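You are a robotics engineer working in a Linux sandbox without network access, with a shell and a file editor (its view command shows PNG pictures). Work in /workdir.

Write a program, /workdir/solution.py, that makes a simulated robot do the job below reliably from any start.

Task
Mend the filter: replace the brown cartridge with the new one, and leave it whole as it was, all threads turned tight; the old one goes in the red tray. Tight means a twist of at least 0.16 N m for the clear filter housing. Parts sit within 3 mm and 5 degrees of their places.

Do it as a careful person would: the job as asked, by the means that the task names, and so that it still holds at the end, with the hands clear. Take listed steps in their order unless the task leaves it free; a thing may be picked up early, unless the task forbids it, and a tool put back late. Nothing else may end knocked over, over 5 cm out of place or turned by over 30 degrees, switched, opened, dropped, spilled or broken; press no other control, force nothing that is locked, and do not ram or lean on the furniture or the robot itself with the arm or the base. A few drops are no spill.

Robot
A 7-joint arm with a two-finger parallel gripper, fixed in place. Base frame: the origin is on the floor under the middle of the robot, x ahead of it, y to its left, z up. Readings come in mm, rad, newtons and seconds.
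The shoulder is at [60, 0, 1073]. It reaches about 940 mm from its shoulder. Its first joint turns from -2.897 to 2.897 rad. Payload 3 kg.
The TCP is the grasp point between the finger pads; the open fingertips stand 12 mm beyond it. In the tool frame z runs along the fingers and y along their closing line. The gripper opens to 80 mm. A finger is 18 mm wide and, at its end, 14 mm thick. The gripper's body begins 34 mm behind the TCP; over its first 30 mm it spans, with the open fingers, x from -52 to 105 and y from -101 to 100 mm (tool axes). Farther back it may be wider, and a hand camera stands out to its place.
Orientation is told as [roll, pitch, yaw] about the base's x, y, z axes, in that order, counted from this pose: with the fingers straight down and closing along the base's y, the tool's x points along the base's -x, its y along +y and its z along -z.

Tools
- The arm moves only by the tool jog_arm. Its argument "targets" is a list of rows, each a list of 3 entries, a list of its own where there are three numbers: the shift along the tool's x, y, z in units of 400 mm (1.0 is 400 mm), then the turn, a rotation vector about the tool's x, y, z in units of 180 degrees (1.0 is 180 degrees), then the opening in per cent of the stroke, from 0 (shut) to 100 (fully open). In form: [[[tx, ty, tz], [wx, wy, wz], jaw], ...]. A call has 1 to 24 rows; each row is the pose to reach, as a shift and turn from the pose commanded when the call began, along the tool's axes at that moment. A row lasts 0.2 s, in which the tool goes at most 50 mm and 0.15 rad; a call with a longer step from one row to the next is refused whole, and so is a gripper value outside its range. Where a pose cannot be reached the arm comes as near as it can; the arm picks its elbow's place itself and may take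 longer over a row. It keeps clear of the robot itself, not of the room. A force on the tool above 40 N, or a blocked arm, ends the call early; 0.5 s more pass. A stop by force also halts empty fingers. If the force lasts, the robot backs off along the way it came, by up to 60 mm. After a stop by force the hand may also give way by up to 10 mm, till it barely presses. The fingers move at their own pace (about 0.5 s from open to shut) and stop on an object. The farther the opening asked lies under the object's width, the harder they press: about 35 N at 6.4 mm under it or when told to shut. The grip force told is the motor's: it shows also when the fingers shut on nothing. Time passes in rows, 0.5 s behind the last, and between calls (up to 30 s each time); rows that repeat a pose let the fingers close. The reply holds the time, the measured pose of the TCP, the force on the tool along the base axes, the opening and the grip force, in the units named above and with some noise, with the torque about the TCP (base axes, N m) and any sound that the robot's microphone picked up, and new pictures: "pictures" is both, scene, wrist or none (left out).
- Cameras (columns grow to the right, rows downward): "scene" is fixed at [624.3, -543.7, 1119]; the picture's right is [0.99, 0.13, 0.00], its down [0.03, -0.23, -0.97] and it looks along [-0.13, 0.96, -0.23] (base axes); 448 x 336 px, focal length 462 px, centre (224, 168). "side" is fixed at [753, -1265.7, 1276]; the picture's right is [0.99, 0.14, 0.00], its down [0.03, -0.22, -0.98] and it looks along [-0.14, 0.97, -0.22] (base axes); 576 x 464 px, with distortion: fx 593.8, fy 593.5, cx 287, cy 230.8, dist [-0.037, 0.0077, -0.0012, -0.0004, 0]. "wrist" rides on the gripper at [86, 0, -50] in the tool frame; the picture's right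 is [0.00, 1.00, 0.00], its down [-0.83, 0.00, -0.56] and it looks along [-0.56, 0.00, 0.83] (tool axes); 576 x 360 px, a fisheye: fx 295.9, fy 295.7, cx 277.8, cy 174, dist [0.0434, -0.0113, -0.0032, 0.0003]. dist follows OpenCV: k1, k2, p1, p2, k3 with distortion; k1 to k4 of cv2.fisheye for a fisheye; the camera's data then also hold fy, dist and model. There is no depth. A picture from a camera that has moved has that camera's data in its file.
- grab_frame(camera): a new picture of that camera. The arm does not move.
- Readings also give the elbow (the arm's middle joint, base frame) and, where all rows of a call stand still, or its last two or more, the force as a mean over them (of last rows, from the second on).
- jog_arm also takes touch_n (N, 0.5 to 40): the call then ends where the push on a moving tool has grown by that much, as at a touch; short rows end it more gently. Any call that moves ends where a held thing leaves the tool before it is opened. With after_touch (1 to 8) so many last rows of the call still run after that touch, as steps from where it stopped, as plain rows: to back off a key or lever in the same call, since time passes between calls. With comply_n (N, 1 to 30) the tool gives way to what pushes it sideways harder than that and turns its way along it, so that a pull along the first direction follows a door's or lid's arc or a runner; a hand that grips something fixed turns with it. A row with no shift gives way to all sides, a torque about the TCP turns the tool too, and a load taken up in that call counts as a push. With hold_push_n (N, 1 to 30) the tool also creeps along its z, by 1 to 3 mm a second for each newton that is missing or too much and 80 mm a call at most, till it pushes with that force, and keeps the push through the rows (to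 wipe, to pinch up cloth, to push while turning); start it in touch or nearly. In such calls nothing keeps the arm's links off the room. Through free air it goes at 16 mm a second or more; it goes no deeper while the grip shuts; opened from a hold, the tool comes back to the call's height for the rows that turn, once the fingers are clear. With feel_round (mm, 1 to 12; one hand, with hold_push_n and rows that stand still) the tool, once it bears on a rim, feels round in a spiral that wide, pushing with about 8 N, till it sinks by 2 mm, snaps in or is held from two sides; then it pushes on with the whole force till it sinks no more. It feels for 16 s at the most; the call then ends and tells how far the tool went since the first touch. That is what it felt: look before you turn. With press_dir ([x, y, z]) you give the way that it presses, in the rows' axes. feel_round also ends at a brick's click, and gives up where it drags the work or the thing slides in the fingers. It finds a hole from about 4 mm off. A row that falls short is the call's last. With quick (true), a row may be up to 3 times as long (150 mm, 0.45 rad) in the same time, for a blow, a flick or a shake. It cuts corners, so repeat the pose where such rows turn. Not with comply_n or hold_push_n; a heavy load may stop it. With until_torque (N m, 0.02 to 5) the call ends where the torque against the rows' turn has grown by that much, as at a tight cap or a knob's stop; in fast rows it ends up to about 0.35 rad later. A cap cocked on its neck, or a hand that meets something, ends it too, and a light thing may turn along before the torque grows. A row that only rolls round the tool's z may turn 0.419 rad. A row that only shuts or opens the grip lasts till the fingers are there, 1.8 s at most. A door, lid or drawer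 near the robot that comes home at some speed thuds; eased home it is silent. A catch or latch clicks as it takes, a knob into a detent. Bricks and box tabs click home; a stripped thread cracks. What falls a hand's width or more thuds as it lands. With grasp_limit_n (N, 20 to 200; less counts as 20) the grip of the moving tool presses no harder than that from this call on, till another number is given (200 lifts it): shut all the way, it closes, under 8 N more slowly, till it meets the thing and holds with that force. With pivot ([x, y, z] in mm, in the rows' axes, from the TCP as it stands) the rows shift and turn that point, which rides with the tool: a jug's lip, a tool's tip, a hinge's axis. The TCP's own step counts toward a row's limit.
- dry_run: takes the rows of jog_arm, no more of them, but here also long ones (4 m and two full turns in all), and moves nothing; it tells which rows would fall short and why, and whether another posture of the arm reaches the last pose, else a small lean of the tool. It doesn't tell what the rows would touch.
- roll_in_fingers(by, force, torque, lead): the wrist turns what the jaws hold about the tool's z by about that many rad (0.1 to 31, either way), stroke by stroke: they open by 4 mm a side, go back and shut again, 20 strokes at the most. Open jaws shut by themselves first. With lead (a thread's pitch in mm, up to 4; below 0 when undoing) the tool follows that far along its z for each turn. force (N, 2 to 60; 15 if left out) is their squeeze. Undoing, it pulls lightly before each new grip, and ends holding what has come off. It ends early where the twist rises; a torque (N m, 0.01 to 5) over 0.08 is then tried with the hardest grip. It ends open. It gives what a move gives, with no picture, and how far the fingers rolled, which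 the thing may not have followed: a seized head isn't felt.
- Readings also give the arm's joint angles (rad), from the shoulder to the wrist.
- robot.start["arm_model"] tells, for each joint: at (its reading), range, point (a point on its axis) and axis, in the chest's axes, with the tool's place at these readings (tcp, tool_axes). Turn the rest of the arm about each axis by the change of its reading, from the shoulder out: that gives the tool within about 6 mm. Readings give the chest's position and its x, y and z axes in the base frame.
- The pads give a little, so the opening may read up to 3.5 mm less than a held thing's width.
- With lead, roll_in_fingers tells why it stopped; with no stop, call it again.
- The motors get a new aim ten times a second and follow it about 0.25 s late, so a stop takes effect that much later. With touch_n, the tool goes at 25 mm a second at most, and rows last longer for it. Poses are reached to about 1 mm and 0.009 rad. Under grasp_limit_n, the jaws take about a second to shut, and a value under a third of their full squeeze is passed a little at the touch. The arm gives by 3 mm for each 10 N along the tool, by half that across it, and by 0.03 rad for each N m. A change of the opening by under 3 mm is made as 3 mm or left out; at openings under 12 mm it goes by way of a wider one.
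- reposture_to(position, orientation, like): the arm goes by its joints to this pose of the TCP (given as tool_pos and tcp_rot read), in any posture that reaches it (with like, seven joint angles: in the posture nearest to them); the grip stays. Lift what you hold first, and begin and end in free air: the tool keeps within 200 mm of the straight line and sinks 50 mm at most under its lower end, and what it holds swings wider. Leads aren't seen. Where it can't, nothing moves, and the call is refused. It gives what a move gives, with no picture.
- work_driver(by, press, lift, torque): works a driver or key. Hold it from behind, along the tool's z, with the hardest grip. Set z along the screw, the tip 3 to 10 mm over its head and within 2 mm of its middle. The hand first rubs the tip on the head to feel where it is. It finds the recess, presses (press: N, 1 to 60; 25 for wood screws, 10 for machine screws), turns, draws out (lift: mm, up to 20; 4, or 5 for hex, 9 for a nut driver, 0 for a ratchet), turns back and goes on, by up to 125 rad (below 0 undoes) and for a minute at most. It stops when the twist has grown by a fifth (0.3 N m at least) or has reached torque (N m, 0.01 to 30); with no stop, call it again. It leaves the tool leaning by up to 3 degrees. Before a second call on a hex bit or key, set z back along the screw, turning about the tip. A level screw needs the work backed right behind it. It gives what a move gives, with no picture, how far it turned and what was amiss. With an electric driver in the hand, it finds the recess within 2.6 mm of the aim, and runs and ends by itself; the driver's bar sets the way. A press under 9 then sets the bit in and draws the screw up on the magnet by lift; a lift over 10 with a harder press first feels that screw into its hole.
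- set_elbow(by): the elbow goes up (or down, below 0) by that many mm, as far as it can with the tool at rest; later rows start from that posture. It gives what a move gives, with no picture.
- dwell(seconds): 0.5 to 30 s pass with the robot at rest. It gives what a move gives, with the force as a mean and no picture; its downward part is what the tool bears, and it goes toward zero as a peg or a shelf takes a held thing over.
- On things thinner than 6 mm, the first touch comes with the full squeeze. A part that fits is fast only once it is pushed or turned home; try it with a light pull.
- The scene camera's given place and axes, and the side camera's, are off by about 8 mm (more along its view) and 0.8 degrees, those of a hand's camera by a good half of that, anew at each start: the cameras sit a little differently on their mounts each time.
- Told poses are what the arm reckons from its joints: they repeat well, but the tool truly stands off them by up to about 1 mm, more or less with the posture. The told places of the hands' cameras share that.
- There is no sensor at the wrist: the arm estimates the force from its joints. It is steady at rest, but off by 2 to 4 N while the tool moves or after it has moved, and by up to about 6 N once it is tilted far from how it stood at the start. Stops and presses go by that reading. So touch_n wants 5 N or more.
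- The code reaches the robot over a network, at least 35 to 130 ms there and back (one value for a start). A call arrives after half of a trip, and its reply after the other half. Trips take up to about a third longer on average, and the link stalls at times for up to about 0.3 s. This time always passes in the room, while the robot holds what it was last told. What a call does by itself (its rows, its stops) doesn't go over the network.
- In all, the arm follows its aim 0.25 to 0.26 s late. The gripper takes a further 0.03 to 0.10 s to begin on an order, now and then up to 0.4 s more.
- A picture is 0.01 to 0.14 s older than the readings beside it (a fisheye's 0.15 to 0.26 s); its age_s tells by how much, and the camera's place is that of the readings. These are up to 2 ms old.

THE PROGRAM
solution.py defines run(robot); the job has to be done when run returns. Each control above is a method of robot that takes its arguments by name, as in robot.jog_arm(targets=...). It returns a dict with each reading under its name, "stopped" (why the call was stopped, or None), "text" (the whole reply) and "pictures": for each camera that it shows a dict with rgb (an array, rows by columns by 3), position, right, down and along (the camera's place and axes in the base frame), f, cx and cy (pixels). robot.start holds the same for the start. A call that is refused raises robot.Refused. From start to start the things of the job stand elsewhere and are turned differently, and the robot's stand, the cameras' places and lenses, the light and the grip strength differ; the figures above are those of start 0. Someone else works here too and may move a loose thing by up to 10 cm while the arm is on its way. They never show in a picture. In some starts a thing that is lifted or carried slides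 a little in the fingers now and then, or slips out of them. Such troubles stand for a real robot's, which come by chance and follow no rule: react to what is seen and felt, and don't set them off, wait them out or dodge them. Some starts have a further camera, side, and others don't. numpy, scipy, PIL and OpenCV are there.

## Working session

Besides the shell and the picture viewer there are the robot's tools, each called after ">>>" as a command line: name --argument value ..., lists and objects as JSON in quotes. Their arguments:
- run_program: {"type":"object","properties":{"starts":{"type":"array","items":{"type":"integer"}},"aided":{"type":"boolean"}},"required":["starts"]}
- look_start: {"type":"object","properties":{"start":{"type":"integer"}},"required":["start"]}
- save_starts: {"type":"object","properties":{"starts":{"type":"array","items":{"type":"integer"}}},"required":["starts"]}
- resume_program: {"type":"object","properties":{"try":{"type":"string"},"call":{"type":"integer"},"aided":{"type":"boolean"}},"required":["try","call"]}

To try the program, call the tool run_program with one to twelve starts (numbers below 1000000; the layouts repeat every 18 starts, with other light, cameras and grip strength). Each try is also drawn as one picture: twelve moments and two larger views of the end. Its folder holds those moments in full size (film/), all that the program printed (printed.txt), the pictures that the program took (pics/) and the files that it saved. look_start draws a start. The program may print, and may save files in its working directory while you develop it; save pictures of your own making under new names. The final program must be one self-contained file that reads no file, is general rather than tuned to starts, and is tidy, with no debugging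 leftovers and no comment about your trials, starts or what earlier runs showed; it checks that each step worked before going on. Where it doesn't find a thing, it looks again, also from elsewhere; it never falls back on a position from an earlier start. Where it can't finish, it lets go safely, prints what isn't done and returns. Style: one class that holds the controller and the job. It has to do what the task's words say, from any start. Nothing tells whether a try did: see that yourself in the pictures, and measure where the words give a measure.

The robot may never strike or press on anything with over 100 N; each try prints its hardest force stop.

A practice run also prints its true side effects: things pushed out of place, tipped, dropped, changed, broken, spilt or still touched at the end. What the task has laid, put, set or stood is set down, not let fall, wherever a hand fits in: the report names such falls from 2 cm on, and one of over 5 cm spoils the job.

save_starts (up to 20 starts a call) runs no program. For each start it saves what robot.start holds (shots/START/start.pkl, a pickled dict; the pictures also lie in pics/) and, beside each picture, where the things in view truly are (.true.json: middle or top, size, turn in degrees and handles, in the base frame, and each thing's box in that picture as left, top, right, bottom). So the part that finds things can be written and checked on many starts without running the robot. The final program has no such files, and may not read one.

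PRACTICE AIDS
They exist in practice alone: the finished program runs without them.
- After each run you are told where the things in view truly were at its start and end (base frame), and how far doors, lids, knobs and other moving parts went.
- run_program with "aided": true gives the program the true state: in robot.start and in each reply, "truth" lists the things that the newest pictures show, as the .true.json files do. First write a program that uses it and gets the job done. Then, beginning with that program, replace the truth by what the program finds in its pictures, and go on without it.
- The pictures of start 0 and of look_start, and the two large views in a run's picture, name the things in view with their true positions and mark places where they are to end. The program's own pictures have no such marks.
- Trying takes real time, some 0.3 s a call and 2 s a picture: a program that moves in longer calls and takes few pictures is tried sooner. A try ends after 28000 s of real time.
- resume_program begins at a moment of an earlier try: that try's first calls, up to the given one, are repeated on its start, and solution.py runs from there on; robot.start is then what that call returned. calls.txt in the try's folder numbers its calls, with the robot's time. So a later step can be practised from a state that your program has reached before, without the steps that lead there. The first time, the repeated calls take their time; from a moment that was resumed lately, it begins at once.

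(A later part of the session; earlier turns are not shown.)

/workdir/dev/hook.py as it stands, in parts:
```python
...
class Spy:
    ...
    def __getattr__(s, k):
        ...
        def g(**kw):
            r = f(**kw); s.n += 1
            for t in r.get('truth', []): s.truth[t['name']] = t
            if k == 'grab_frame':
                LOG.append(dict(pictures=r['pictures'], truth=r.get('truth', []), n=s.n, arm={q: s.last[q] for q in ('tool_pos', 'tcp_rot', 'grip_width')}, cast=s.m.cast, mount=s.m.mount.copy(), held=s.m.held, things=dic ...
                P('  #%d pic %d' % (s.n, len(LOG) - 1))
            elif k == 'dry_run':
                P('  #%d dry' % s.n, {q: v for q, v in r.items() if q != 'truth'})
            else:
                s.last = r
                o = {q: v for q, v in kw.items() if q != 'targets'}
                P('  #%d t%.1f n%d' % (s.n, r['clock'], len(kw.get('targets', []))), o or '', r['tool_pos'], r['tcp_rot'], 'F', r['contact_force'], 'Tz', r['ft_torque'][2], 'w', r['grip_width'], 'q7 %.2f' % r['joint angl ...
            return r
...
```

```bash
cd /workdir && sed -i 's/held=s.m.held, things=dict(s.m.things)/held=s.m.held and (s.m.held.name, s.m.held.base, s.m.held.axis), things={q: (i.base.copy(), i.axis.copy()) for q, i in s.m.things.items()}/' dev/hook.py && head -150 runs/018_start1/trace.txt | cut -c1-190
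```

```text
> get_bearings
  #1 t4.3 n11  [688.3, 287.2, 1119.6] [-0.002, 0.072, 1.286] F [0.0, 0.9, -0.4] Tz -0.09 w 80.1 q7 -0.85  
  #2 t5.1 n1  [688.4, 287.1, 1119.7] [-0.004, 0.072, 1.285] F [0.1, 0.9, -0.2] Tz -0.07 w 80.1 q7 -0.85  
  #3 pic 0
  #4 t6.8 n5  [600.5, 360.4, 1120.5] [0.005, 0.072, 0.787] F [0.2, 1.1, -0.5] Tz 0.03 w 80.1 q7 -0.21  
  #5 t7.6 n1  [600.4, 360.4, 1120.4] [0.005, 0.072, 0.787] F [0.2, 1.0, -0.5] Tz 0.02 w 80.1 q7 -0.21  
  #6 pic 1
  #7 t9.4 n5  [526.6, 448.9, 1120.0] [-0.003, 0.066, 0.284] F [1.1, 0.7, -1.1] Tz -0.19 w 80.1 q7 0.46  
  #8 t10.2 n1  [526.8, 448.7, 1119.9] [-0.002, 0.066, 0.286] F [1.2, 0.7, -1.1] Tz -0.19 w 80.1 q7 0.46  
  #9 pic 2
   find True leaflet [832.74 709.16 852.21] [ 0.76 -0.64  0.  ] 0.97 
  #10 t15.1 n10  [684.5, 432.9, 952.3] [0.002, 0.003, -0.793] F [0.6, 0.4, 0.1] Tz 0.03 w 80.1 q7 1.30  
  #11 t15.9 n1  [684.3, 433.1, 952.8] [0.004, 0.004, -0.791] F [0.6, 0.6, 0.2] Tz 0.03 w 80.1 q7 1.30  
  #12 pic 3
  #13 t21.0 n22  [684.6, 433.4, 952.5] [0.002, 0.005, 2.014] F [-0.3, 0.6, -0.7] Tz 0.06 w 80.1 q7 -1.33  
  #14 t24.0 n12  [684.4, 434.2, 952.4] [0.002, 0.002, -2.882] F [-0.2, 1.0, 0.4] Tz -0.05 w 80.1 q7 -2.65  
  #15 t24.8 n1  [684.5, 434.2, 952.6] [0.002, 0.002, -2.883] F [-0.2, 1.0, 0.4] Tz -0.05 w 80.1 q7 -2.65  
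  #16 pic 4
  #17 t29.2 n18  [684.4, 434.1, 952.5] [0.002, -0.003, 1.308] F [0.0, 1.5, -0.4] Tz -0.1 w 80.1 q7 -0.67  
  #18 t30.0 n1  [684.4, 434.0, 952.4] [0.002, -0.003, 1.309] F [-0.1, 1.5, -0.5] Tz -0.1 w 80.1 q7 -0.67  
  #19 pic 5
  #20 t31.5 n2  [681.9, 433.6, 944.0] [-0.002, 0.004, 1.309] F [-0.1, 1.1, -0.7] Tz 0.11 w 20.3 q7 -0.67  
  #21 t35.3 n22 {'touch_n': 6} [681.9, 433.6, 911.5] [-0.002, 0.004, 1.309] F [-0.7, 0.0, 1.6] Tz 0.22 w 20.3 q7 -0.67 stopped in row 16: the force on the tool changed by as much  
  #22 t36.3 n2  [681.4, 433.9, 942.8] [0.002, -0.003, 1.309] F [0.6, 0.3, 0.2] Tz 0.16 w 20.3 q7 -0.67  
  #23 t37.9 n3  [681.4, 433.9, 942.8] [0.004, -0.003, 1.309] F [0.6, 0.3, 0.1] Tz 0.16 w 79.8 q7 -0.67  
   top 899.5 seen 906.3710403299009
   find True leaflet [828.53 709.15 862.95] [ 0.77 -0.64  0.  ] 1.00 true [823.0, 710.0, 863.0] tilt 0 yaw -40.0
   find True tray [826.43 294.74 768.48] [0.7  0.71 0.  ] 1.00 true [827.0, 297.0, 753.0] tilt 0 yaw -45.0
   find True new cartridge [585.18 577.11 789.85] [0. 0. 1.] 0.88 true [586.0, 578.0, 789.0] tilt 0 yaw -11.0
   mount [-0.35  3.08 -5.3 ] [-0.08  0.21 -0.24] foot [681.68 433.82 738.5 ] true [682.0, 435.0, 830.0] tilt 0 yaw -45.0
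> take_housing_off
> approach housing -0.39074410165578 0.0
  #24 t46.9 n15  [681.9, 434.1, 942.1] [0.003, 0.002, -0.395] F [0.6, 0.9, -0.3] Tz 0.11 w 79.8 q7 0.94  
  #25 t47.7 n1  [681.9, 434.0, 942.1] [0.004, 0.002, -0.393] F [0.5, 1.0, -0.4] Tz 0.12 w 79.8 q7 0.94  
  #26 pic 6
   find True housing [681.8  433.87 830.01] [0. 0. 1.] 0.84 true [682.0, 435.0, 830.0] tilt 0 yaw -45.0
  #27 t49.0 n2  [681.3, 433.8, 926.1] [0.002, 0.002, -0.393] F [0.5, 0.7, -0.4] Tz -0.07 w 79.8 q7 0.94  
  #28 t51.4 n9 {'touch_n': 9} [681.6, 433.3, 886.2] [0.002, 0.002, -0.393] F [0.4, 0.7, 0.0] Tz 0.2 w 79.8 q7 0.93  
  #29 t52.2 n1  [681.6, 433.3, 886.4] [0.004, 0.002, -0.393] F [0.4, 0.7, 0.0] Tz 0.2 w 79.8 q7 0.93  
  #30 pic 7
   find True housing [681.57 434.13 830.43] [0. 0. 1.] 0.90 true [682.0, 435.0, 830.0] tilt 0 yaw -45.0
  #31 t53.4 n2 {'touch_n': 9} [681.7, 434.7, 886.7] [-0.003, -0.003, -0.392] F [0.7, 0.9, 0.3] Tz 0.03 w 79.8 q7 0.94  
  #32 t54.4 n2  [682.0, 433.6, 886.5] [-0.003, -0.003, -0.392] F [0.6, 0.5, 0.2] Tz -0.02 w 79.8 q7 0.94  
  #33 t55.8 n3  [682.3, 434.6, 886.9] [-0.005, -0.003, -0.392] F [4.5, 4.0, -0.1] Tz -0.01 w 57.7 q7 0.94  
  #34 t59.4 n15  [681.9, 434.8, 888.7] [-0.005, 0.002, -2.669] F [0.3, 2.6, -0.9] Tz 0.04 w 57.7 q7 -2.81  
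  #35 t60.8 n3  [682.1, 433.8, 888.6] [0.003, 0.0, -2.668] F [0.8, 0.4, -0.6] Tz -0.09 w 79.8 q7 -2.81  
  #36 t62.0 n3  [682.0, 433.8, 888.6] [0.003, 0.0, -2.67] F [0.8, 0.4, -0.7] Tz -0.1 w 79.8 q7 -2.81  
  #37 t64.8 n11  [681.7, 433.9, 889.1] [-0.005, -0.002, -0.398] F [0.1, 0.6, -0.5] Tz -0.06 w 79.8 q7 0.95  
  #38 t65.8 n2  [681.6, 433.7, 888.3] [-0.003, 0.0, -0.391] F [0.4, 0.4, -0.2] Tz -0.06 w 79.8 q7 0.94  
  #39 t67.2 n3  [682.0, 434.7, 888.6] [-0.003, 0.0, -0.391] F [4.2, 4.6, -0.1] Tz 0.08 w 57.7 q7 0.94  
  #40 t70.8 n15  [681.7, 434.5, 890.3] [-0.006, 0.002, -2.665] F [1.5, 4.2, -1.2] Tz -0.01 w 57.7 q7 -2.81  
  #41 t72.2 n3  [682.1, 433.7, 890.7] [-0.005, 0.002, -2.674] F [0.7, 1.0, -1.3] Tz 0.07 w 79.6 q7 -2.80  
  #42 t73.4 n3  [682.1, 433.7, 890.6] [-0.005, 0.002, -2.674] F [0.7, 1.0, -1.3] Tz 0.08 w 79.6 q7 -2.80  
  #43 t76.2 n11  [682.1, 434.1, 890.9] [0.005, 0.002, -0.396] F [0.4, 1.6, 0.6] Tz 0.04 w 79.6 q7 0.93  
  #44 t77.2 n2  [681.8, 433.6, 889.7] [-0.002, -0.004, -0.389] F [0.2, 1.3, 1.2] Tz 0.01 w 79.6 q7 0.93  
  #45 t78.6 n3  [681.8, 434.4, 889.9] [-0.003, -0.004, -0.389] F [3.6, 4.8, 1.1] Tz -0.02 w 56.9 q7 0.93  
  #46 t82.2 n15  [681.4, 434.3, 891.7] [-0.003, 0.0, -2.668] F [0.2, 2.6, -0.2] Tz 0.09 w 56.9 q7 -2.81  
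  #47 t83.7 n3  [681.7, 433.5, 891.9] [0.005, -0.002, -2.669] F [0.7, 0.8, 0.1] Tz -0.16 w 80.1 q7 -2.80  
  #48 t84.8 n3  [681.7, 433.5, 891.9] [0.005, -0.002, -2.669] F [0.7, 0.7, 0.2] Tz -0.16 w 80.1 q7 -2.80  
  #49 t87.7 n11  [681.4, 433.8, 891.6] [-0.005, 0.004, -0.398] F [0.3, 0.8, 0.1] Tz 0.01 w 80.1 q7 0.94  
  #50 t88.7 n2  [681.5, 433.4, 892.1] [0.002, -0.004, -0.395] F [0.3, 0.6, 0.1] Tz 0.07 w 80.1 q7 0.94  
  #51 t90.1 n3  [681.7, 434.3, 892.1] [0.0, -0.004, -0.395] F [4.3, 4.0, 0.0] Tz 0.12 w 57.2 q7 0.94  
  #52 t93.7 n15  [681.2, 434.0, 893.8] [-0.002, -0.002, -2.667] F [0.8, 4.0, -0.7] Tz -0.06 w 57.2 q7 -2.80  
  #53 t95.1 n3  [681.4, 432.9, 893.8] [-0.002, -0.002, -2.676] F [0.8, 1.1, -0.2] Tz 0.02 w 80.1 q7 -2.79  
  #54 t96.3 n3  [681.4, 432.9, 893.7] [-0.002, -0.002, -2.677] F [0.9, 1.1, -0.2] Tz 0.02 w 80.1 q7 -2.79  
  #55 t99.2 n11  [681.5, 433.9, 894.3] [0.005, 0.0, -0.4] F [0.2, 1.0, -1.1] Tz -0.02 w 80.1 q7 0.94  
  #56 t100.2 n2  [681.5, 433.8, 894.1] [0.003, 0.0, -0.386] F [0.1, 0.7, -0.6] Tz 0.1 w 80.1 q7 0.93  
  #57 t101.6 n3  [681.8, 434.2, 894.4] [-0.003, -0.005, -0.386] F [0.3, -0.3, 2.2] Tz -0.01 w 57.7 q7 0.94  
  #58 t105.0 n14  [681.5, 433.8, 896.1] [0.0, 0.0, -2.833] F [-0.9, 2.2, -0.8] Tz 0.01 w 57.7 q7 -2.66  
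  #59 t107.6 n10 {'touch_n': 7} [681.9, 433.7, 904.3] [0.002, -0.002, -2.831] F [-0.2, 0.4, -1.5] Tz -0.02 w 57.7 q7 -2.66  
> carry
  #60 t111.9 n18  [421.4, 641.7, 870.2] [-0.002, -0.003, -2.969] F [1.4, 1.1, -1.4] Tz -0.07 w 57.7 q7 -2.03  
  #61 t112.7 n1  [421.3, 641.7, 869.8] [-0.002, -0.003, -2.978] F [1.2, 0.9, -1.6] Tz -0.08 w 57.7 q7 -2.02  
  #62 pic 8
   held [  0.6   -0.02 126.25] [-0. -0. -1.] -> [-13.09   2.74 125.91] [ 0.09 -0.02 -1.  ] 0.47 [414.97 639.2  813.08] true [422.0, 642.0, 812.0] tilt 0 yaw 5.0
  #63 t113.9 n2  [422.1, 645.0, 871.2] [0.002, 0.089, -2.978] F [0.1, -0.1, -1.7] Tz -0.08 w 57.7 q7 -1.96  
  #64 t115.1 n3 {'touch_n': 7} [422.0, 644.3, 865.2] [0.002, 0.098, -2.977] F [0.2, 0.7, -0.3] Tz 0.0 w 57.7 q7 -1.95  
  #65 t117.3 n12 {'touch_n': 6} [422.4, 644.3, 859.0] [0.002, 0.098, -2.977] F [0.0, 1.2, 1.3] Tz 0.06 w 57.7 q7 -1.95 stopped in row 8: the force on the tool changed by as much a 
  #66 t118.7 n3  [422.4, 644.3, 859.0] [0.002, 0.098, -2.977] F [0.1, 1.4, 0.9] Tz 0.05 w 79.8 q7 -1.95  
  #67 t120.1 n4  [423.0, 644.1, 913.8] [0.002, 0.098, -2.977] F [0.2, 1.5, -0.7] Tz -0.24 w 79.8 q7 -1.97  
  #68 t120.9 n1  [422.8, 644.2, 913.5] [0.002, 0.098, -2.977] F [0.2, 1.5, -0.7] Tz -0.23 w 79.8 q7 -1.97  
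  #69 pic 9
   find False housing [421.68 641.82 800.  ] [0. 0. 1.] 0.00 true [435.0, 646.0, 799.0] tilt 0 yaw 5.0
!! Setback: the housing did not stay as it was set down.
> recover
  #70 t122.2 n3  [422.8, 644.2, 913.6] [0.002, 0.098, -2.977] F [0.2, 1.5, -0.6] Tz -0.23 w 79.8 q7 -1.97  
  #71 t126.6 n19  [695.6, 283.7, 1131.9] [0.002, 0.066, 1.288] F [0.0, 0.6, -0.5] Tz -0.01 w 79.8 q7 -0.81  
  #72 t127.4 n1  [695.4, 284.2, 1131.9] [0.002, 0.067, 1.29] F [0.1, 0.6, -0.4] Tz 0.0 w 79.8 q7 -0.81  
  #73 pic 10
  #74 t129.1 n5  [607.2, 358.6, 1133.4] [0.0, 0.07, 0.78] F [0.4, 0.6, 0.2] Tz 0.04 w 79.8 q7 -0.17  
  #75 t129.9 n1  [607.5, 358.3, 1133.1] [0.002, 0.07, 0.782] F [0.4, 0.6, 0.1] Tz 0.04 w 79.8 q7 -0.17  
  #76 pic 11
  #77 t131.7 n5  [532.1, 445.9, 1133.7] [-0.002, 0.07, 0.284] F [0.7, 0.3, 1.2] Tz 0.02 w 79.8 q7 0.49  
  #78 t132.5 n1  [532.4, 445.7, 1133.6] [-0.002, 0.07, 0.286] F [0.7, 0.3, 1.2] Tz 0.03 w 79.8 q7 0.49  
  #79 pic 12
   find True foot [680.59 432.75 765.56] [0. 0. 1.] 0.95 true [694.0, 428.0, 771.0] tilt 0 yaw -45.0
   find True tray [826.1  294.22 768.47] [0.7  0.71 0.  ] 0.99 
   find True housing [433.12 645.35 799.75] [0. 0. 1.] 0.55 true [435.0, 646.0, 799.0] tilt 0 yaw 5.0
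   find True new cartridge [584.78 576.83 789.62] [0. 0. 1.] 0.87 true [586.0, 577.0, 789.0] tilt 0 yaw -11.0
   find True brown cartridge [680.85 432.31 824.06] [0. 0. 1.] 0.69 true [681.0, 434.0, 823.0] tilt 0 yaw -45.0
> bin_old
> approach brown cartridge 0.6082500239867372 0.3
  #80 t140.3 n9  [680.5, 432.3, 910.2] [0.0, -0.298, 0.604] F [0.4, 1.2, -0.2] Tz 0.01 w 63.7 q7 0.09  
  #81 t141.1 n1  [680.5, 432.3, 910.2] [0.0, -0.298, 0.604] F [0.5, 1.2, -0.2] Tz 0.0 w 63.7 q7 0.09  
  #82 pic 13
   find True brown cartridge [680.69 432.26 824.16] [0. 0. 1.] 0.83 true [681.0, 434.0, 823.0] tilt 0 yaw -45.0
  #83 t142.3 n2  [680.8, 432.8, 895.6] [0.0, -0.298, 0.604] F [0.4, 0.9, -0.7] Tz -0.04 w 63.7 q7 0.09  
  #84 t144.7 n9 {'touch_n': 9} [680.9, 432.0, 855.9] [0.0, -0.298, 0.604] F [0.5, 0.8, -0.1] Tz 0.06 w 63.7 q7 0.10  
  #85 t145.5 n1  [680.9, 432.1, 856.1] [0.0, -0.298, 0.604] F [0.5, 0.8, -0.1] Tz 0.06 w 63.7 q7 0.10  
  #86 pic 14
   find True brown cartridge [680.74 432.59 823.97] [0. 0. 1.] 0.90 true [681.0, 434.0, 823.0] tilt 0 yaw -45.0
  #87 t146.7 n2 {'touch_n': 9} [680.7, 432.8, 855.1] [0.0, -0.299, 0.614] F [0.9, 0.9, -0.3] Tz -0.03 w 63.7 q7 0.09  
  #88 t148.1 n3  [680.7, 432.8, 855.2] [0.0, -0.299, 0.614] F [0.8, 0.7, -0.2] Tz -0.02 w 38.2 q7 0.09  
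> carry
  #89 t150.9 n11  [826.5, 294.6, 839.1] [0.002, -0.299, 0.368] F [0.0, 0.7, -0.6] Tz -0.13 w 38.2 q7 0.04  
  #90 t151.7 n1  [826.4, 294.7, 839.0] [0.002, -0.299, 0.368] F [0.1, 0.6, -0.6] Tz -0.14 w 38.2 q7 0.04  
  #91 pic 15
   held [24.46 -0.19 79.04] [-0.29  0.   -0.96] -> [24.98 -0.03 82.09] [-0.42  0.01 -0.91] 0.41 [833.24 297.76 804.19] true [827.0, 295.0, 808.0] tilt 0 yaw -59.0
  #92 t153.2 n3  [814.6, 289.6, 840.9] [0.005, -0.44, 0.366] F [0.8, 0.3, -1.4] Tz -0.22 w 38.2 q7 0.05  
  #93 t154.4 n3 {'touch_n': 7} [814.7, 289.7, 835.0] [0.005, -0.44, 0.366] F [0.6, 0.0, -0.7] Tz 0.04 w 38.2 q7 0.05  
  #94 t157.2 n12 {'touch_n': 6} [814.8, 290.4, 826.7] [-0.005, -0.438, 0.372] F [0.8, 0.2, -0.3] Tz 0.0 w 38.2 q7 0.06 stopped in row 11: the force on the tool changed by as much  
  #95 t158.6 n3  [814.8, 290.4, 826.7] [-0.005, -0.438, 0.372] F [0.7, 0.1, -0.9] Tz 0.0 w 64.2 q7 0.06  
  #96 t160.0 n4  [814.7, 289.7, 881.6] [0.003, -0.44, 0.367] F [0.7, 0.4, 0.3] Tz -0.16 w 64.2 q7 0.05  
  #97 t160.8 n1  [814.6, 289.9, 881.3] [0.003, -0.44, 0.367] F [0.7, 0.4, 0.2] Tz -0.15 w 64.2 q7 0.05  
  #98 pic 16
   find True brown cartridge [826.04 293.56 794.  ] [0. 0. 1.] 0.52 true [827.0, 295.0, 793.0] tilt 0 yaw -58.0
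> fit_part new cartridge
> approach new cartridge 0.8326099061742551 0.15
  #99 t164.8 n16  [585.0, 577.6, 876.1] [-0.002, -0.154, 0.829] F [0.8, 1.4, -1.2] Tz 0.0 w 64.2 q7 0.10  
  #100 t165.7 n1  [585.1, 577.5, 876.2] [-0.002, -0.154, 0.829] F [0.8, 1.5, -1.2] Tz 0.0 w 64.2 q7 0.10  
  #101 pic 17
   find True new cartridge [586.04 577.02 789.62] [0. 0. 1.] 0.93 true [586.0, 577.0, 789.0] tilt 0 yaw -11.0
  #102 t166.8 n2  [586.5, 576.8, 861.1] [0.003, -0.148, 0.829] F [0.8, 1.4, 0.5] Tz 0.08 w 64.2 q7 0.10  
  #103 t169.2 n9 {'touch_n': 9} [586.4, 577.2, 821.1] [0.003, -0.148, 0.829] F [0.3, 1.3, -0.2] Tz 0.03 w 64.2 q7 0.10  
  #104 t170.0 n1  [586.3, 577.2, 821.1] [0.003, -0.148, 0.829] F [0.3, 1.4, -0.2] Tz 0.03 w 64.2 q7 0.10  
  #105 pic 18
   find True new cartridge [585.86 576.7  789.31] [0. 0. 1.] 0.92 true [586.0, 577.0, 789.0] tilt 0 yaw -11.0
  #106 t171.2 n2 {'touch_n': 9} [586.2, 577.1, 820.9] [0.0, -0.152, 0.834] F [0.3, 1.3, -0.1] Tz -0.07 w 64.2 q7 0.10  
  #107 t172.6 n3  [586.2, 577.1, 821.1] [-0.002, -0.152, 0.834] F [0.1, 1.4, 0.0] Tz -0.07 w 38.5 q7 0.10  
> carry
  #108 t175.0 n8  [681.9, 433.1, 888.2] [-0.002, -0.15, 0.857] F [-0.1, 1.0, -1.5] Tz 0.05 w 38.5 q7 -0.18  
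  #109 t175.8 n1  [681.9, 433.1, 887.9] [-0.002, -0.15, 0.859] F [-0.1, 1.0, -1.4] Tz 0.05 w 38.5 q7 -0.18  
  #110 pic 19
   held [13.13  0.15 82.25] [-0.15 -0.   -0.99] -> [13.94  0.34 79.57] [-0.14 -0.01 -0.99] 0.86 [680.47 431.39 858.64] true [682.0, 433.0, 857.0] tilt 0 yaw -9.0
   find True foot [681.37 433.44 765.49] [0. 0. 1.] 0.95 true [694.0, 428.0, 771.0] tilt 0 yaw -45.0
  #111 t177.0 n2  [682.7, 434.9, 885.2] [0.003, -0.143, 0.857] F [-0.1, 0.5, -0.9] Tz 0.16 w 38.5 q7 -0.18  
  #112 t179.0 n7 {'touch_n': 7} [682.7, 434.8, 861.0] [-0.002, -0.145, 0.859] F [0.1, -0.8, 0.3] Tz 0.14 w 38.5 q7 -0.18  
  #113 t181.0 n12 {'touch_n': 6} [682.8, 434.9, 855.1] [-0.002, -0.145, 0.857] F [0.2, 0.0, -0.1] Tz 0.1 w 38.5 q7 -0.18 stopped in row 7: the force on the tool changed by as much a 
  #114 t182.4 n3  [683.2, 435.1, 854.9] [-0.002, -0.145, 0.857] F [1.3, 0.6, 0.1] Tz -0.03 w 64.5 q7 -0.18  
  #115 t183.8 n4  [683.1, 435.7, 909.6] [0.0, -0.145, 0.857] F [0.4, -0.8, -1.3] Tz -0.08 w 64.5 q7 -0.18  
```

```bash
cd /workdir && ls && wc -l src/* dev/* 2>/dev/null; cat src/a_head.py src/b_vision.py
```

```text
dev
pics
runs
shots
solution.py
src
start0
      70 src/a_head.py
     336 src/b_vision.py
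      98 src/c_find.py
     113 src/d_plan.py
     511 src/e_robot.py
      73 dev/base.py
       5 dev/build.sh
    6247 dev/c.png
      20 dev/cam.py
      14 dev/e1.py
      13 dev/e10.py
      18 dev/e11.py
      14 dev/e12.py
      29 dev/e13.py
      16 dev/e2.py
      14 dev/e3.py
      11 dev/e4.py
      27 dev/e5.py
      22 dev/e6.py
       5 dev/e7.py
      22 dev/e8.py
      32 dev/e9.py
      64 dev/hook.py
      30 dev/lib.py
    7414 dev/m.png
    8733 dev/m1.png
    6800 dev/m_scene0.png
    6787 dev/m_scene1.png
    9745 dev/m_wrist0.png
    9539 dev/m_wrist1.png
      16 dev/mont.py
      25 dev/stats.py
       9 dev/t1.py
      12 dev/t2.py
      15 dev/t3.pkl
      39 dev/t3.py
      17 dev/t4.pkl
      27 dev/t4.py
      10 dev/t5.py
       9 dev/t6.pkl
      37 dev/t6.py
       9 dev/t7.py
      20 dev/t8.py
      20 dev/t9.py
       0 dev/truth.json
   57087 total
"""Replaces the cartridge of a tap filter.

Lengths are in mm, angles in rad, places in the base frame. Things are found by matching the outlines of their
known shapes to the pictures. A round thing has a `base` (the middle of its open end) and an `axis` (towards its
closed end); a flat one has its middle as `base` and the direction of its long side as `axis`. A pose of the hand is
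[x, y, z, heading, tilt]: the fingers close level, and `tilt` swings them from straight down towards `heading`.
"""
from collections import namedtuple
from types import SimpleNamespace

import cv2
import numpy as np
from scipy.optimize import least_squares
from scipy.spatial import ConvexHull
from scipy.spatial.transform import Rotation

UP = np.array([0.0, 0.0, 1.0])
RISE = np.array([0.0, 0.0, 1.0, 0.0, 0.0])

# ---------------------------------------------------------------- the things

NEW, OLD, HOUSING = "new cartridge", "brown cartridge", "housing"

# A piece of a round thing. Each end is None (no edge to see), JOINT (meets the next piece) or a free rim's bevel.
Piece = namedtuple("Piece", "colour radius low high ends")
# A rectangle with walls of `height` under it, leaning by `lean` about its long side.
Plate = namedtuple("Plate", "colour length width height lean")
JOINT = "joint"


def cartridge_pieces(caps, pleats):
    return (Piece(caps, 20.0, 0.0, 8.5, (0.0, JOINT)),
            Piece(pleats, 19.2, 8.5, 94.0, (None, None)),
            Piece(caps, 20.0, 94.0, 103.0, (JOINT, 3.0)))


def housing_pieces(low):
    return (Piece("black", 29.0, low, low + 13.5, (0.5, JOINT)),
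            Piece("clear", 27.5, low + 13.5, low + 120.0, (None, None)),
            Piece("black", 28.9, low + 120.0, low + 139.0, (JOINT, 2.0)))


SEAT = {NEW: 34.0, OLD: 34.0, HOUSING: 22.0}  # how high each part's base sits over the foot's
FOOT_TOP = Piece("grey", 61.7, 20.8, 21.0, (0.0, 0.0))
SHAPES = {
    NEW: cartridge_pieces("blue", "pale"),
    OLD: cartridge_pieces("olive", "brown"),
    HOUSING: housing_pieces(0.0),
    "foot": (FOOT_TOP, Piece("black", 23.4, 21.0, 34.0, (0.0, 1.5)), Piece("grey", 7.0, 34.0, 54.0, (None, None))),
    "closed filter": (FOOT_TOP, *housing_pieces(SEAT[HOUSING])),
    "mat": Plate("blue", 560.0, 170.0, 0.0, 0.0),
    "tray": Plate("red", 126.0, 126.0, 30.0, 0.0),
    "leaflet": Plate("white", 420.0, 328.0, 0.0, 0.94),
}
SPOUT = np.linspace([0.0, 58.0, 63.0], [87.0, 70.0, 63.0], 12)  # along its top, in the foot's axes
MAT_THICKNESS, TRAY_DEPTH = 8.0, 26.0
THREAD, LEAD = 6 * np.pi, 3.0 / (2 * np.pi)  # the housing's thread: its whole turn, and mm for each rad

# ---------------------------------------------------------------- the robot

SHOULDER = np.array([60.0, 0.0, 1073.0])
CAMERA = np.array([86.0, 0.0, -50.0])
HEADINGS = (-1.6, 3.3)  # what the last joint allows, counted from the bearing of the hand
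# A finger, from its tip backwards: tool z, and how far its two faces stand out from the pad.
FINGER = ((12.0, -1.5, 16.0), (-11.0, -1.5, 22.0), (-12.0, 4.0, 23.0), (-26.0, 14.0, 40.0), (-50.0, 14.0, 46.0))
GRIP_DEPTH = {NEW: 20.0, OLD: 20.0, HOUSING: 13.0}  # from the end at which a thing is taken to the TCP
OPENING = {NEW: 64.0, OLD: 64.0, HOUSING: 80.0}
STROKE = 4.0  # how far the wrist turns the housing in one grip
TIGHT = 0.45  # N m: more than the seal takes, less than turns the foot on the mat
SEEN = 0.5  # the least likeness that counts as seeing a thing


# ---------------------------------------------------------------- geometry

def unit(v):
    return v / (np.linalg.norm(v, axis=-1, keepdims=True) + 1e-9)


def dot(a, b):
    return np.einsum("...i,...i->...", a, b)


def ramp(x, low, high):
    return np.clip((x - low) / (high - low), 0.0, 1.0)


def flat(heading):
    """The level unit vector(s) of a heading."""
    return np.stack([np.cos(heading), np.sin(heading), np.zeros_like(heading)], -1)


def heading_of(v):
    return float(np.arctan2(v[1], v[0]))


def thing(name, base, axis=UP, score=0.0):
    return SimpleNamespace(name=name, shape=SHAPES[name], base=np.array(base, float), axis=np.array(axis, float),
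                           score=score)


def half_length(shape):
    """How far a thing's middle lies from its base, along its axis."""
    return 0.0 if isinstance(shape, Plate) else shape[-1].high / 2


def middle_of(item):
    return item.base + half_length(item.shape) * item.axis


def stands(item):
    """Whether a thing stands on one of its ends."""
    return abs(item.axis[2]) > 0.97


def moved(item, freedom, amounts):
    """Bases and axes of a thing after it went by `amounts` along the rows of `freedom` (shift, change of axis).

    A round thing swings about its middle."""
    change = amounts @ freedom
    axis = unit(item.axis + change[..., 3:])
    return item.base + change[..., :3] + half_length(item.shape) * (item.axis - axis), axis


def freedom_of(item, across, height=0.3):
    """The ways in which a thing at rest may be off, one row for each, scaled by how much."""
    rows = [[across, 0, 0, 0, 0, 0], [0, across, 0, 0, 0, 0], [0, 0, height, 0, 0, 0]]
    if not stands(item):
        side = unit(np.cross(UP, item.axis))
        if isinstance(item.shape, Plate):
            rows.append([0, 0, 0, *(side * 2 * across / item.shape.length)])
        else:
            rows[2][2] = max(height, across / 2)
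            rows += [[0, 0, 0, *(side * across / 40)], [0, 0, 0, *(np.cross(item.axis, side) * across / 70)]]
    return np.array(rows, float)


# ---------------------------------------------------------------- pictures

def mounted(view, mount):
    """Place and axes of a view's camera, corrected by the six numbers of its mount."""
    return view.told_eye + view.told_axes @ mount[:3], view.told_axes @ Rotation.from_rotvec(mount[3:]).as_matrix()


def project(view, points, camera=None):
    eye, axes = camera or (view.eye, view.axes)
    local = (points - eye) @ axes
    radius = np.hypot(local[..., 0], local[..., 1]) + 1e-9
    angle = np.minimum(np.arctan2(radius, local[..., 2]), 1.4)
    if view.fisheye:
        k, square = view.dist, angle * angle
        spread = angle * (1 + square * (k[0] + square * (k[1] + square * (k[2] + square * k[3]))))
    else:
        slope = np.tan(angle)
        square = np.minimum(slope * slope, 1.0)
        spread = slope * (1 + square * (view.dist[0] + square * view.dist[1]))
    return local[..., :2] * (spread / radius)[..., None] * view.focal + view.centre


def sample(image, pixels):
    """Interpolated values of a picture at any array of pixels; 0 outside of it."""
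    count = pixels.size // 2
    grid = np.zeros((count // 1000 + 1, 1000, 2), np.float32)
    grid.reshape(-1, 2)[:count] = pixels.reshape(-1, 2)
    values = cv2.remap(image, grid, None, cv2.INTER_LINEAR)
    return values.reshape(-1, *image.shape[2:])[:count].reshape(pixels.shape[:-1] + image.shape[2:])


def tones_of(rgb):
    """Lightness, red against blue, and green against both; all as logarithms."""
    red, green, blue = np.moveaxis(np.log(rgb + 8.0), -1, 0)
    return np.stack([(red + green + blue) / 3, red - blue, green - (red + blue) / 2], -1).astype(np.float32)


def colour_maps(tones, cast):
    """For each colour's name, how well every pixel fits it (0 to 1), given the camera's colour cast."""
    warm, green = tones[..., 1] - cast[0], tones[..., 2] - cast[1]
    light = np.exp(tones[..., 0] - np.percentile(tones[::4, ::4, 0], 75))
    red = ramp(-green, 0.08, 0.18) * ramp(warm, 0.2, 0.4)
    grey = ramp(warm, -0.28, -0.14) * ramp(warm, 0.36, 0.18)
    return {
        "red": red,
        "blue": ramp(warm, -0.08, -0.22),
        "wood": ramp(warm, 0.1, 0.25) * (1 - red) * ramp(light, 0.1, 0.2),
        "grey": grey * ramp(light, 0.15, 0.3),
        "white": ramp(abs(warm), 0.25, 0.12) * ramp(light, 0.4, 0.6),
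        "pale": ramp(warm, -0.28, -0.14) * ramp(warm, 0.55, 0.35) * ramp(light, 0.08, 0.2),
        "black": ramp(light, 0.85, 0.5) * ramp(abs(warm), 0.5, 0.3),
        "olive": grey * ramp(light, 1.2, 0.9) * ramp(green, -0.03, 0.02),
        "brown": ramp(warm, 0.05, 0.25) * ramp(light, 1.0, 0.7) * (1 - red),
        "clear": np.ones_like(warm),
    }


def view_of(picture, cast=(0.0, 0.0), mount=None):
    """A picture with its camera and colour maps. `usable` marks the pixels that show the table's side."""
    rgb = cv2.GaussianBlur(np.asarray(picture["rgb"], np.float32), (0, 0), 0.7)
    usable = np.zeros(rgb.shape[:2], np.float32)
    usable[3:-3, 3:-3] = 1
    view = SimpleNamespace(
        rgb=rgb, tones=tones_of(rgb), usable=usable, fisheye=picture.get("model") == "fisheye",
        told_eye=np.array(picture["position"], float),
        told_axes=np.array([picture["right"], picture["down"], picture["along"]], float).T,
        focal=np.array([picture["f"], picture.get("fy", picture["f"])]),
        centre=np.array([picture["cx"], picture["cy"]]) - 0.5, dist=picture.get("dist", (0, 0)))
    view.colours = colour_maps(view.tones, cast)
    view.eye, view.axes = mounted(view, np.zeros(6) if mount is None else mount)
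    return view


def mask_hand(view, position, rotation, opening):
    """Takes the fingers and the gripper's body out of a wrist view."""
    for side in (-1, 1):
        for section in zip(FINGER, FINGER[1:]):
            corners = np.array([[x, side * (opening / 2 + y), z] for z, *ys in section for y in ys for x in (-11, 11)])
            hull = cv2.convexHull(np.int32(project(view, position + corners @ rotation.T).round()))
            cv2.fillConvexPoly(view.usable, hull, 0)
    rows, columns = np.indices(view.usable.shape)
    view.usable[rows > view.centre[1] + 178 - 40 * ((columns - view.centre[0]) / view.focal[0]) ** 2] = 0


# ---------------------------------------------------------------- outlines

def plate_outline(plate, base, axis, eye, count):
    along = axis[:, None]
    across = np.cos(plate.lean) * np.cross(UP, along) + np.sin(plate.lean) * UP
    steps = np.linspace(-0.42, 0.42, 2 * count)[:, None]
    points, normals = [], []
    for out, reach, run, span in ((along, plate.length, across, plate.width), (across, plate.width, along, plate.length)):
        for sign in (-1, 1):
            edge = base[:, None] + sign * reach / 2 * out + steps * span * run
            wall_in_view = dot(eye - edge, sign * out) > 0
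            points.append(edge - plate.height * wall_in_view[..., None] * UP)
            normals.append(np.broadcast_to(sign * out, edge.shape))
    points = np.concatenate(points, 1)
    return [(plate.colour, points, np.concatenate(normals, 1), np.full(points.shape[:2], plate.width / 2))]


def round_outline(pieces, base, axis, eye, count):
    base, axis = base[:, None], axis[:, None]
    eye_height = dot(eye - base, axis)[..., None]
    towards = eye - base - eye_height * axis
    distance = np.linalg.norm(towards, axis=-1, keepdims=True) + 1e-6
    towards = towards / distance
    aside = np.cross(axis, towards)
    parts = []
    for piece in pieces:
        tangent = np.arccos(np.minimum(piece.radius / distance, 1.0))
        length = piece.high - piece.low
        slant = distance / np.hypot(distance, eye_height - piece.low - length / 2)
        points, normals, depths = [], [], []
        rungs = max(1, round(count * length / 60))
        heights = np.tile(piece.low + length * (np.arange(rungs) + 0.5) / rungs, 2)[:, None]
        radial = np.cos(tangent) * towards + np.repeat([-1, 1], rungs)[:, None] * np.sin(tangent) * aside
        points.append(base + heights * axis + piece.radius * radial)
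        normals.append(radial)
        depths.append(np.broadcast_to(piece.radius * (slant[..., 0] > 0.15), radial.shape[:2]))
        face_in_view = [eye_height < piece.low, eye_height > piece.high]
        faces = sum(seen for seen, end in zip(face_in_view, piece.ends) if end not in (None, JOINT))
        depth = (length * slant / 2 + faces * piece.radius * np.sqrt(1 - slant ** 2))[..., 0]
        steps = np.linspace(-0.88, 0.88, round(count * (1.5 + piece.radius / 30)))[:, None]
        for sign, height, end, seen in zip((-1, 1), (piece.low, piece.high), piece.ends, face_in_view):
            if end is None:
                continue
            bevel = 0.0 if end == JOINT else end
            angle = np.where(seen & (end != JOINT), np.pi + steps * (np.pi - tangent), steps * tangent)
            radial = np.cos(angle) * towards + np.sin(angle) * aside
            rim = base + (height - sign * bevel) * axis + (piece.radius - bevel) * radial
            normal = unit(np.cross(np.cross(axis, radial), rim - eye))
            outwards = sign * axis + (radial if end != JOINT else 0.0)
            normal *= np.sign(dot(normal, outwards))[..., None]
            points.append(rim + bevel * normal)
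            normals.append(normal)
            depths.append(np.broadcast_to(depth, rim.shape[:2]))
        parts.append((piece.colour, *(np.concatenate(values, 1) for values in (points, normals, depths))))
    return parts


def outline(shape, base, axis, eye, count):
    """For many poses of a shape, piece by piece: its colour, points on its outline as seen from `eye`, the outward
    normals there, and how far inwards one stays on the piece (0 where the thing hides itself)."""
    if isinstance(shape, Plate):
        return plate_outline(shape, base, axis, eye, count)
    parts = round_outline(shape, base, axis, eye, count)
    for piece, (_, points, _, depth) in zip(shape, parts):
        others = [other for other in shape if other is not piece]
        depth[hidden(points, eye, others, base[:, None], axis[:, None])] = 0
    return parts


def hidden(points, eye, pieces, base, axis):
    """Which points lie behind one of these opaque pieces."""
    height, rise = dot(points - base, axis), dot(eye - points, axis)
    rise = np.where(abs(rise) < 1e-6, 1e-6, rise)
    start, run = points - base - height[..., None] * axis, eye - points - rise[..., None] * axis
    a, b, c = dot(run, run) + 1e-9, dot(start, run), dot(start, start)
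    behind = np.zeros(height.shape, bool)
    for piece in pieces:
        if piece.colour != "clear":
            first, last = (piece.low + 0.3 - height) / rise, (piece.high - 0.3 - height) / rise
            first, last = np.maximum(np.minimum(first, last), 0), np.minimum(np.maximum(first, last), 1)
            nearest = np.minimum(np.maximum(-b / a, first), last)
            behind |= (first < last) & (c + nearest * (2 * b + nearest * a) < (piece.radius - 0.3) ** 2)
    return behind


def in_sight(view, points, blockers):
    seen = sample(view.usable, project(view, points)) > 0.99
    for blocker in blockers:
        seen &= ~hidden(points, view.eye, blocker.shape, blocker.base, blocker.axis)
    return seen


def likeness(shape, base, axis, views, gap, blockers=(), count=3):
    """For many poses, how well (0 to 1) the views show the shape: each piece is to have its colour just inside its
    outline, and another one `gap` outside."""
    support, weight, whole = 0.0, 0.0, 0.0
    for view in views:
        supports, weights = [], []
        for colour, points, normals, depth in outline(shape, base, axis, view.eye, count):
            inner = project(view, points - np.minimum(gap, depth)[..., None] * normals)
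            outer = project(view, points + gap * normals)
            counts = np.minimum(depth / gap, 1) * (0.3 if colour == "clear" else 1.0)
            whole = whole + counts.sum(1) / len(views)
            counts *= in_sight(view, points, blockers) * (sample(view.usable, outer) > 0.99)
            contrast = np.linalg.norm((sample(view.tones, inner) - sample(view.tones, outer)) * (0.6, 1, 2), axis=-1)
            supports.append((counts * sample(view.colours[colour], inner) * ramp(contrast, 0.04, 0.25)).sum(1))
            weights.append(counts.sum(1))
        support, weight = support + np.array(supports), weight + np.array(weights)
    shares = np.sqrt(weight)
    agreement = np.exp((shares * np.log(0.03 + 0.97 * support / (weight + 1e-6))).sum(0) / (shares.sum(0) + 1e-6))
    return agreement * ramp(weight.sum(0) / whole, 0.1, 0.6)


def climb(item, freedom, views, gaps, blockers=(), tries=120):
    """The likest pose near a thing's own, by a search that narrows along with `gaps`."""
    chance = np.random.default_rng(0)
    best, reach = np.zeros(len(freedom)), 1.0
    for gap in gaps:
        amounts = best + reach * chance.normal(size=(tries, len(freedom))) * chance.uniform(0.2, 1.2, (tries, 1))
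        amounts[0] = best
        scores = likeness(item.shape, *moved(item, freedom, amounts), views, gap, blockers)
        scores *= np.exp(-0.004 * (amounts ** 2).sum(1))
        best, reach = amounts[np.argmax(scores)], reach * 0.62
    return thing(item.name, *moved(item, freedom, best), scores.max())


def edges_near(item, view, reach, blockers):
    """Points of a thing's outline, their normals in the picture, the edges found within `reach` pixels of them,
    and how far each is to be trusted."""
    offsets = np.arange(-reach - 2, reach + 2.1, 0.5)
    found = []
    for colour, points, normals, depth in outline(item.shape, item.base[None], item.axis[None], view.eye, 12):
        keep = (depth[0] > 0.8) & in_sight(view, points[0], blockers)
        if colour == "clear" or not keep.any():
            continue
        points = points[0][keep]
        pixels = project(view, points)
        normals = unit(project(view, points + 0.2 * normals[0][keep]) - pixels)
        lines = pixels[:, None] + offsets[:, None] * normals[:, None]
        profile, fits = sample(view.rgb, lines), sample(view.colours[colour], lines)
        slope = np.linalg.norm(profile[:, 3:-1] - profile[:, 1:-3], axis=-1) / (profile.mean((1, 2))[:, None] + 30)
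        peaks = (slope[:, 1:-1] >= slope[:, :-2]) & (slope[:, 1:-1] > slope[:, 2:])
        merit = np.sqrt(slope[:, 1:-1]) * (0.2 + fits[:, :-6]) * np.exp(-(offsets[3:-3] / reach) ** 2) * peaks
        rows, best = np.arange(len(points)), merit.argmax(1)
        before, peak, after = (slope[rows, best + k] for k in range(3))
        shift = offsets[3:-3][best] + 0.25 * np.clip((after - before) / (2 * peak - before - after + 1e-9), -1, 1)
        trust = ramp(peak, 0.04, 0.3) * (merit[rows, best] > 0) * (sample(view.usable, lines).min(1) > 0.99)
        found.append((points, normals, pixels + shift[:, None] * normals, trust))
    return [np.concatenate(values) for values in zip(*found)]


def fit(items, freedoms, views, blockers=(), mount=None, reaches=(4, 3, 2)):
    """Fits things to the edges in the views, by least squares. With `mount`, the wrist camera's mount is fitted
    along with them. Returns the things and the mount."""
    bounds = np.cumsum([0] + [len(freedom) for freedom in freedoms])
    mount_play = np.array([4.0, 4.0, 7.0, 0.008, 0.008, 0.008])

    def placed(x):
        return [thing(item.name, *moved(item, freedom, x[a:b]), item.score)
                for item, freedom, a, b in zip(items, freedoms, bounds, bounds[1:])]

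    def cameras(x):
        return [(view.eye, view.axes) if mount is None else mounted(view, x[-6:] * mount_play) for view in views]

    def misfits(x, now, matches):
        new, camera, values = placed(x), cameras(x), [x]
        swings = [Rotation.from_rotvec(np.cross(old.axis, item.axis)).as_matrix() for old, item in zip(now, new)]
        for i, j, points, normals, edges, trust in matches:
            points = new[i].base + (points - now[i].base) @ swings[i].T
            off = dot(project(views[j], points, camera[j]) - edges, normals) / 0.7
            values.append(trust * np.sign(off) * np.sqrt(np.log1p(off ** 2)))
        return np.concatenate(values)

    x = np.concatenate([np.zeros(bounds[-1]), [] if mount is None else mount / mount_play])
    for reach in reaches:
        now, matches = placed(x), []
        for i, item in enumerate(now):
            others = [other for other in (*now, *blockers) if other is not item and not isinstance(other.shape, Plate)]
            for j, view in enumerate(views):
                edges = edges_near(item, view, reach, others)
                if edges:
                    matches.append((i, j, *edges))
        x = least_squares(misfits, x, args=(now, matches), max_nfev=12).x
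        for view, camera in zip(views, cameras(x)):
            view.eye, view.axes = camera
    return placed(x), None if mount is None else x[-6:] * mount_play
```

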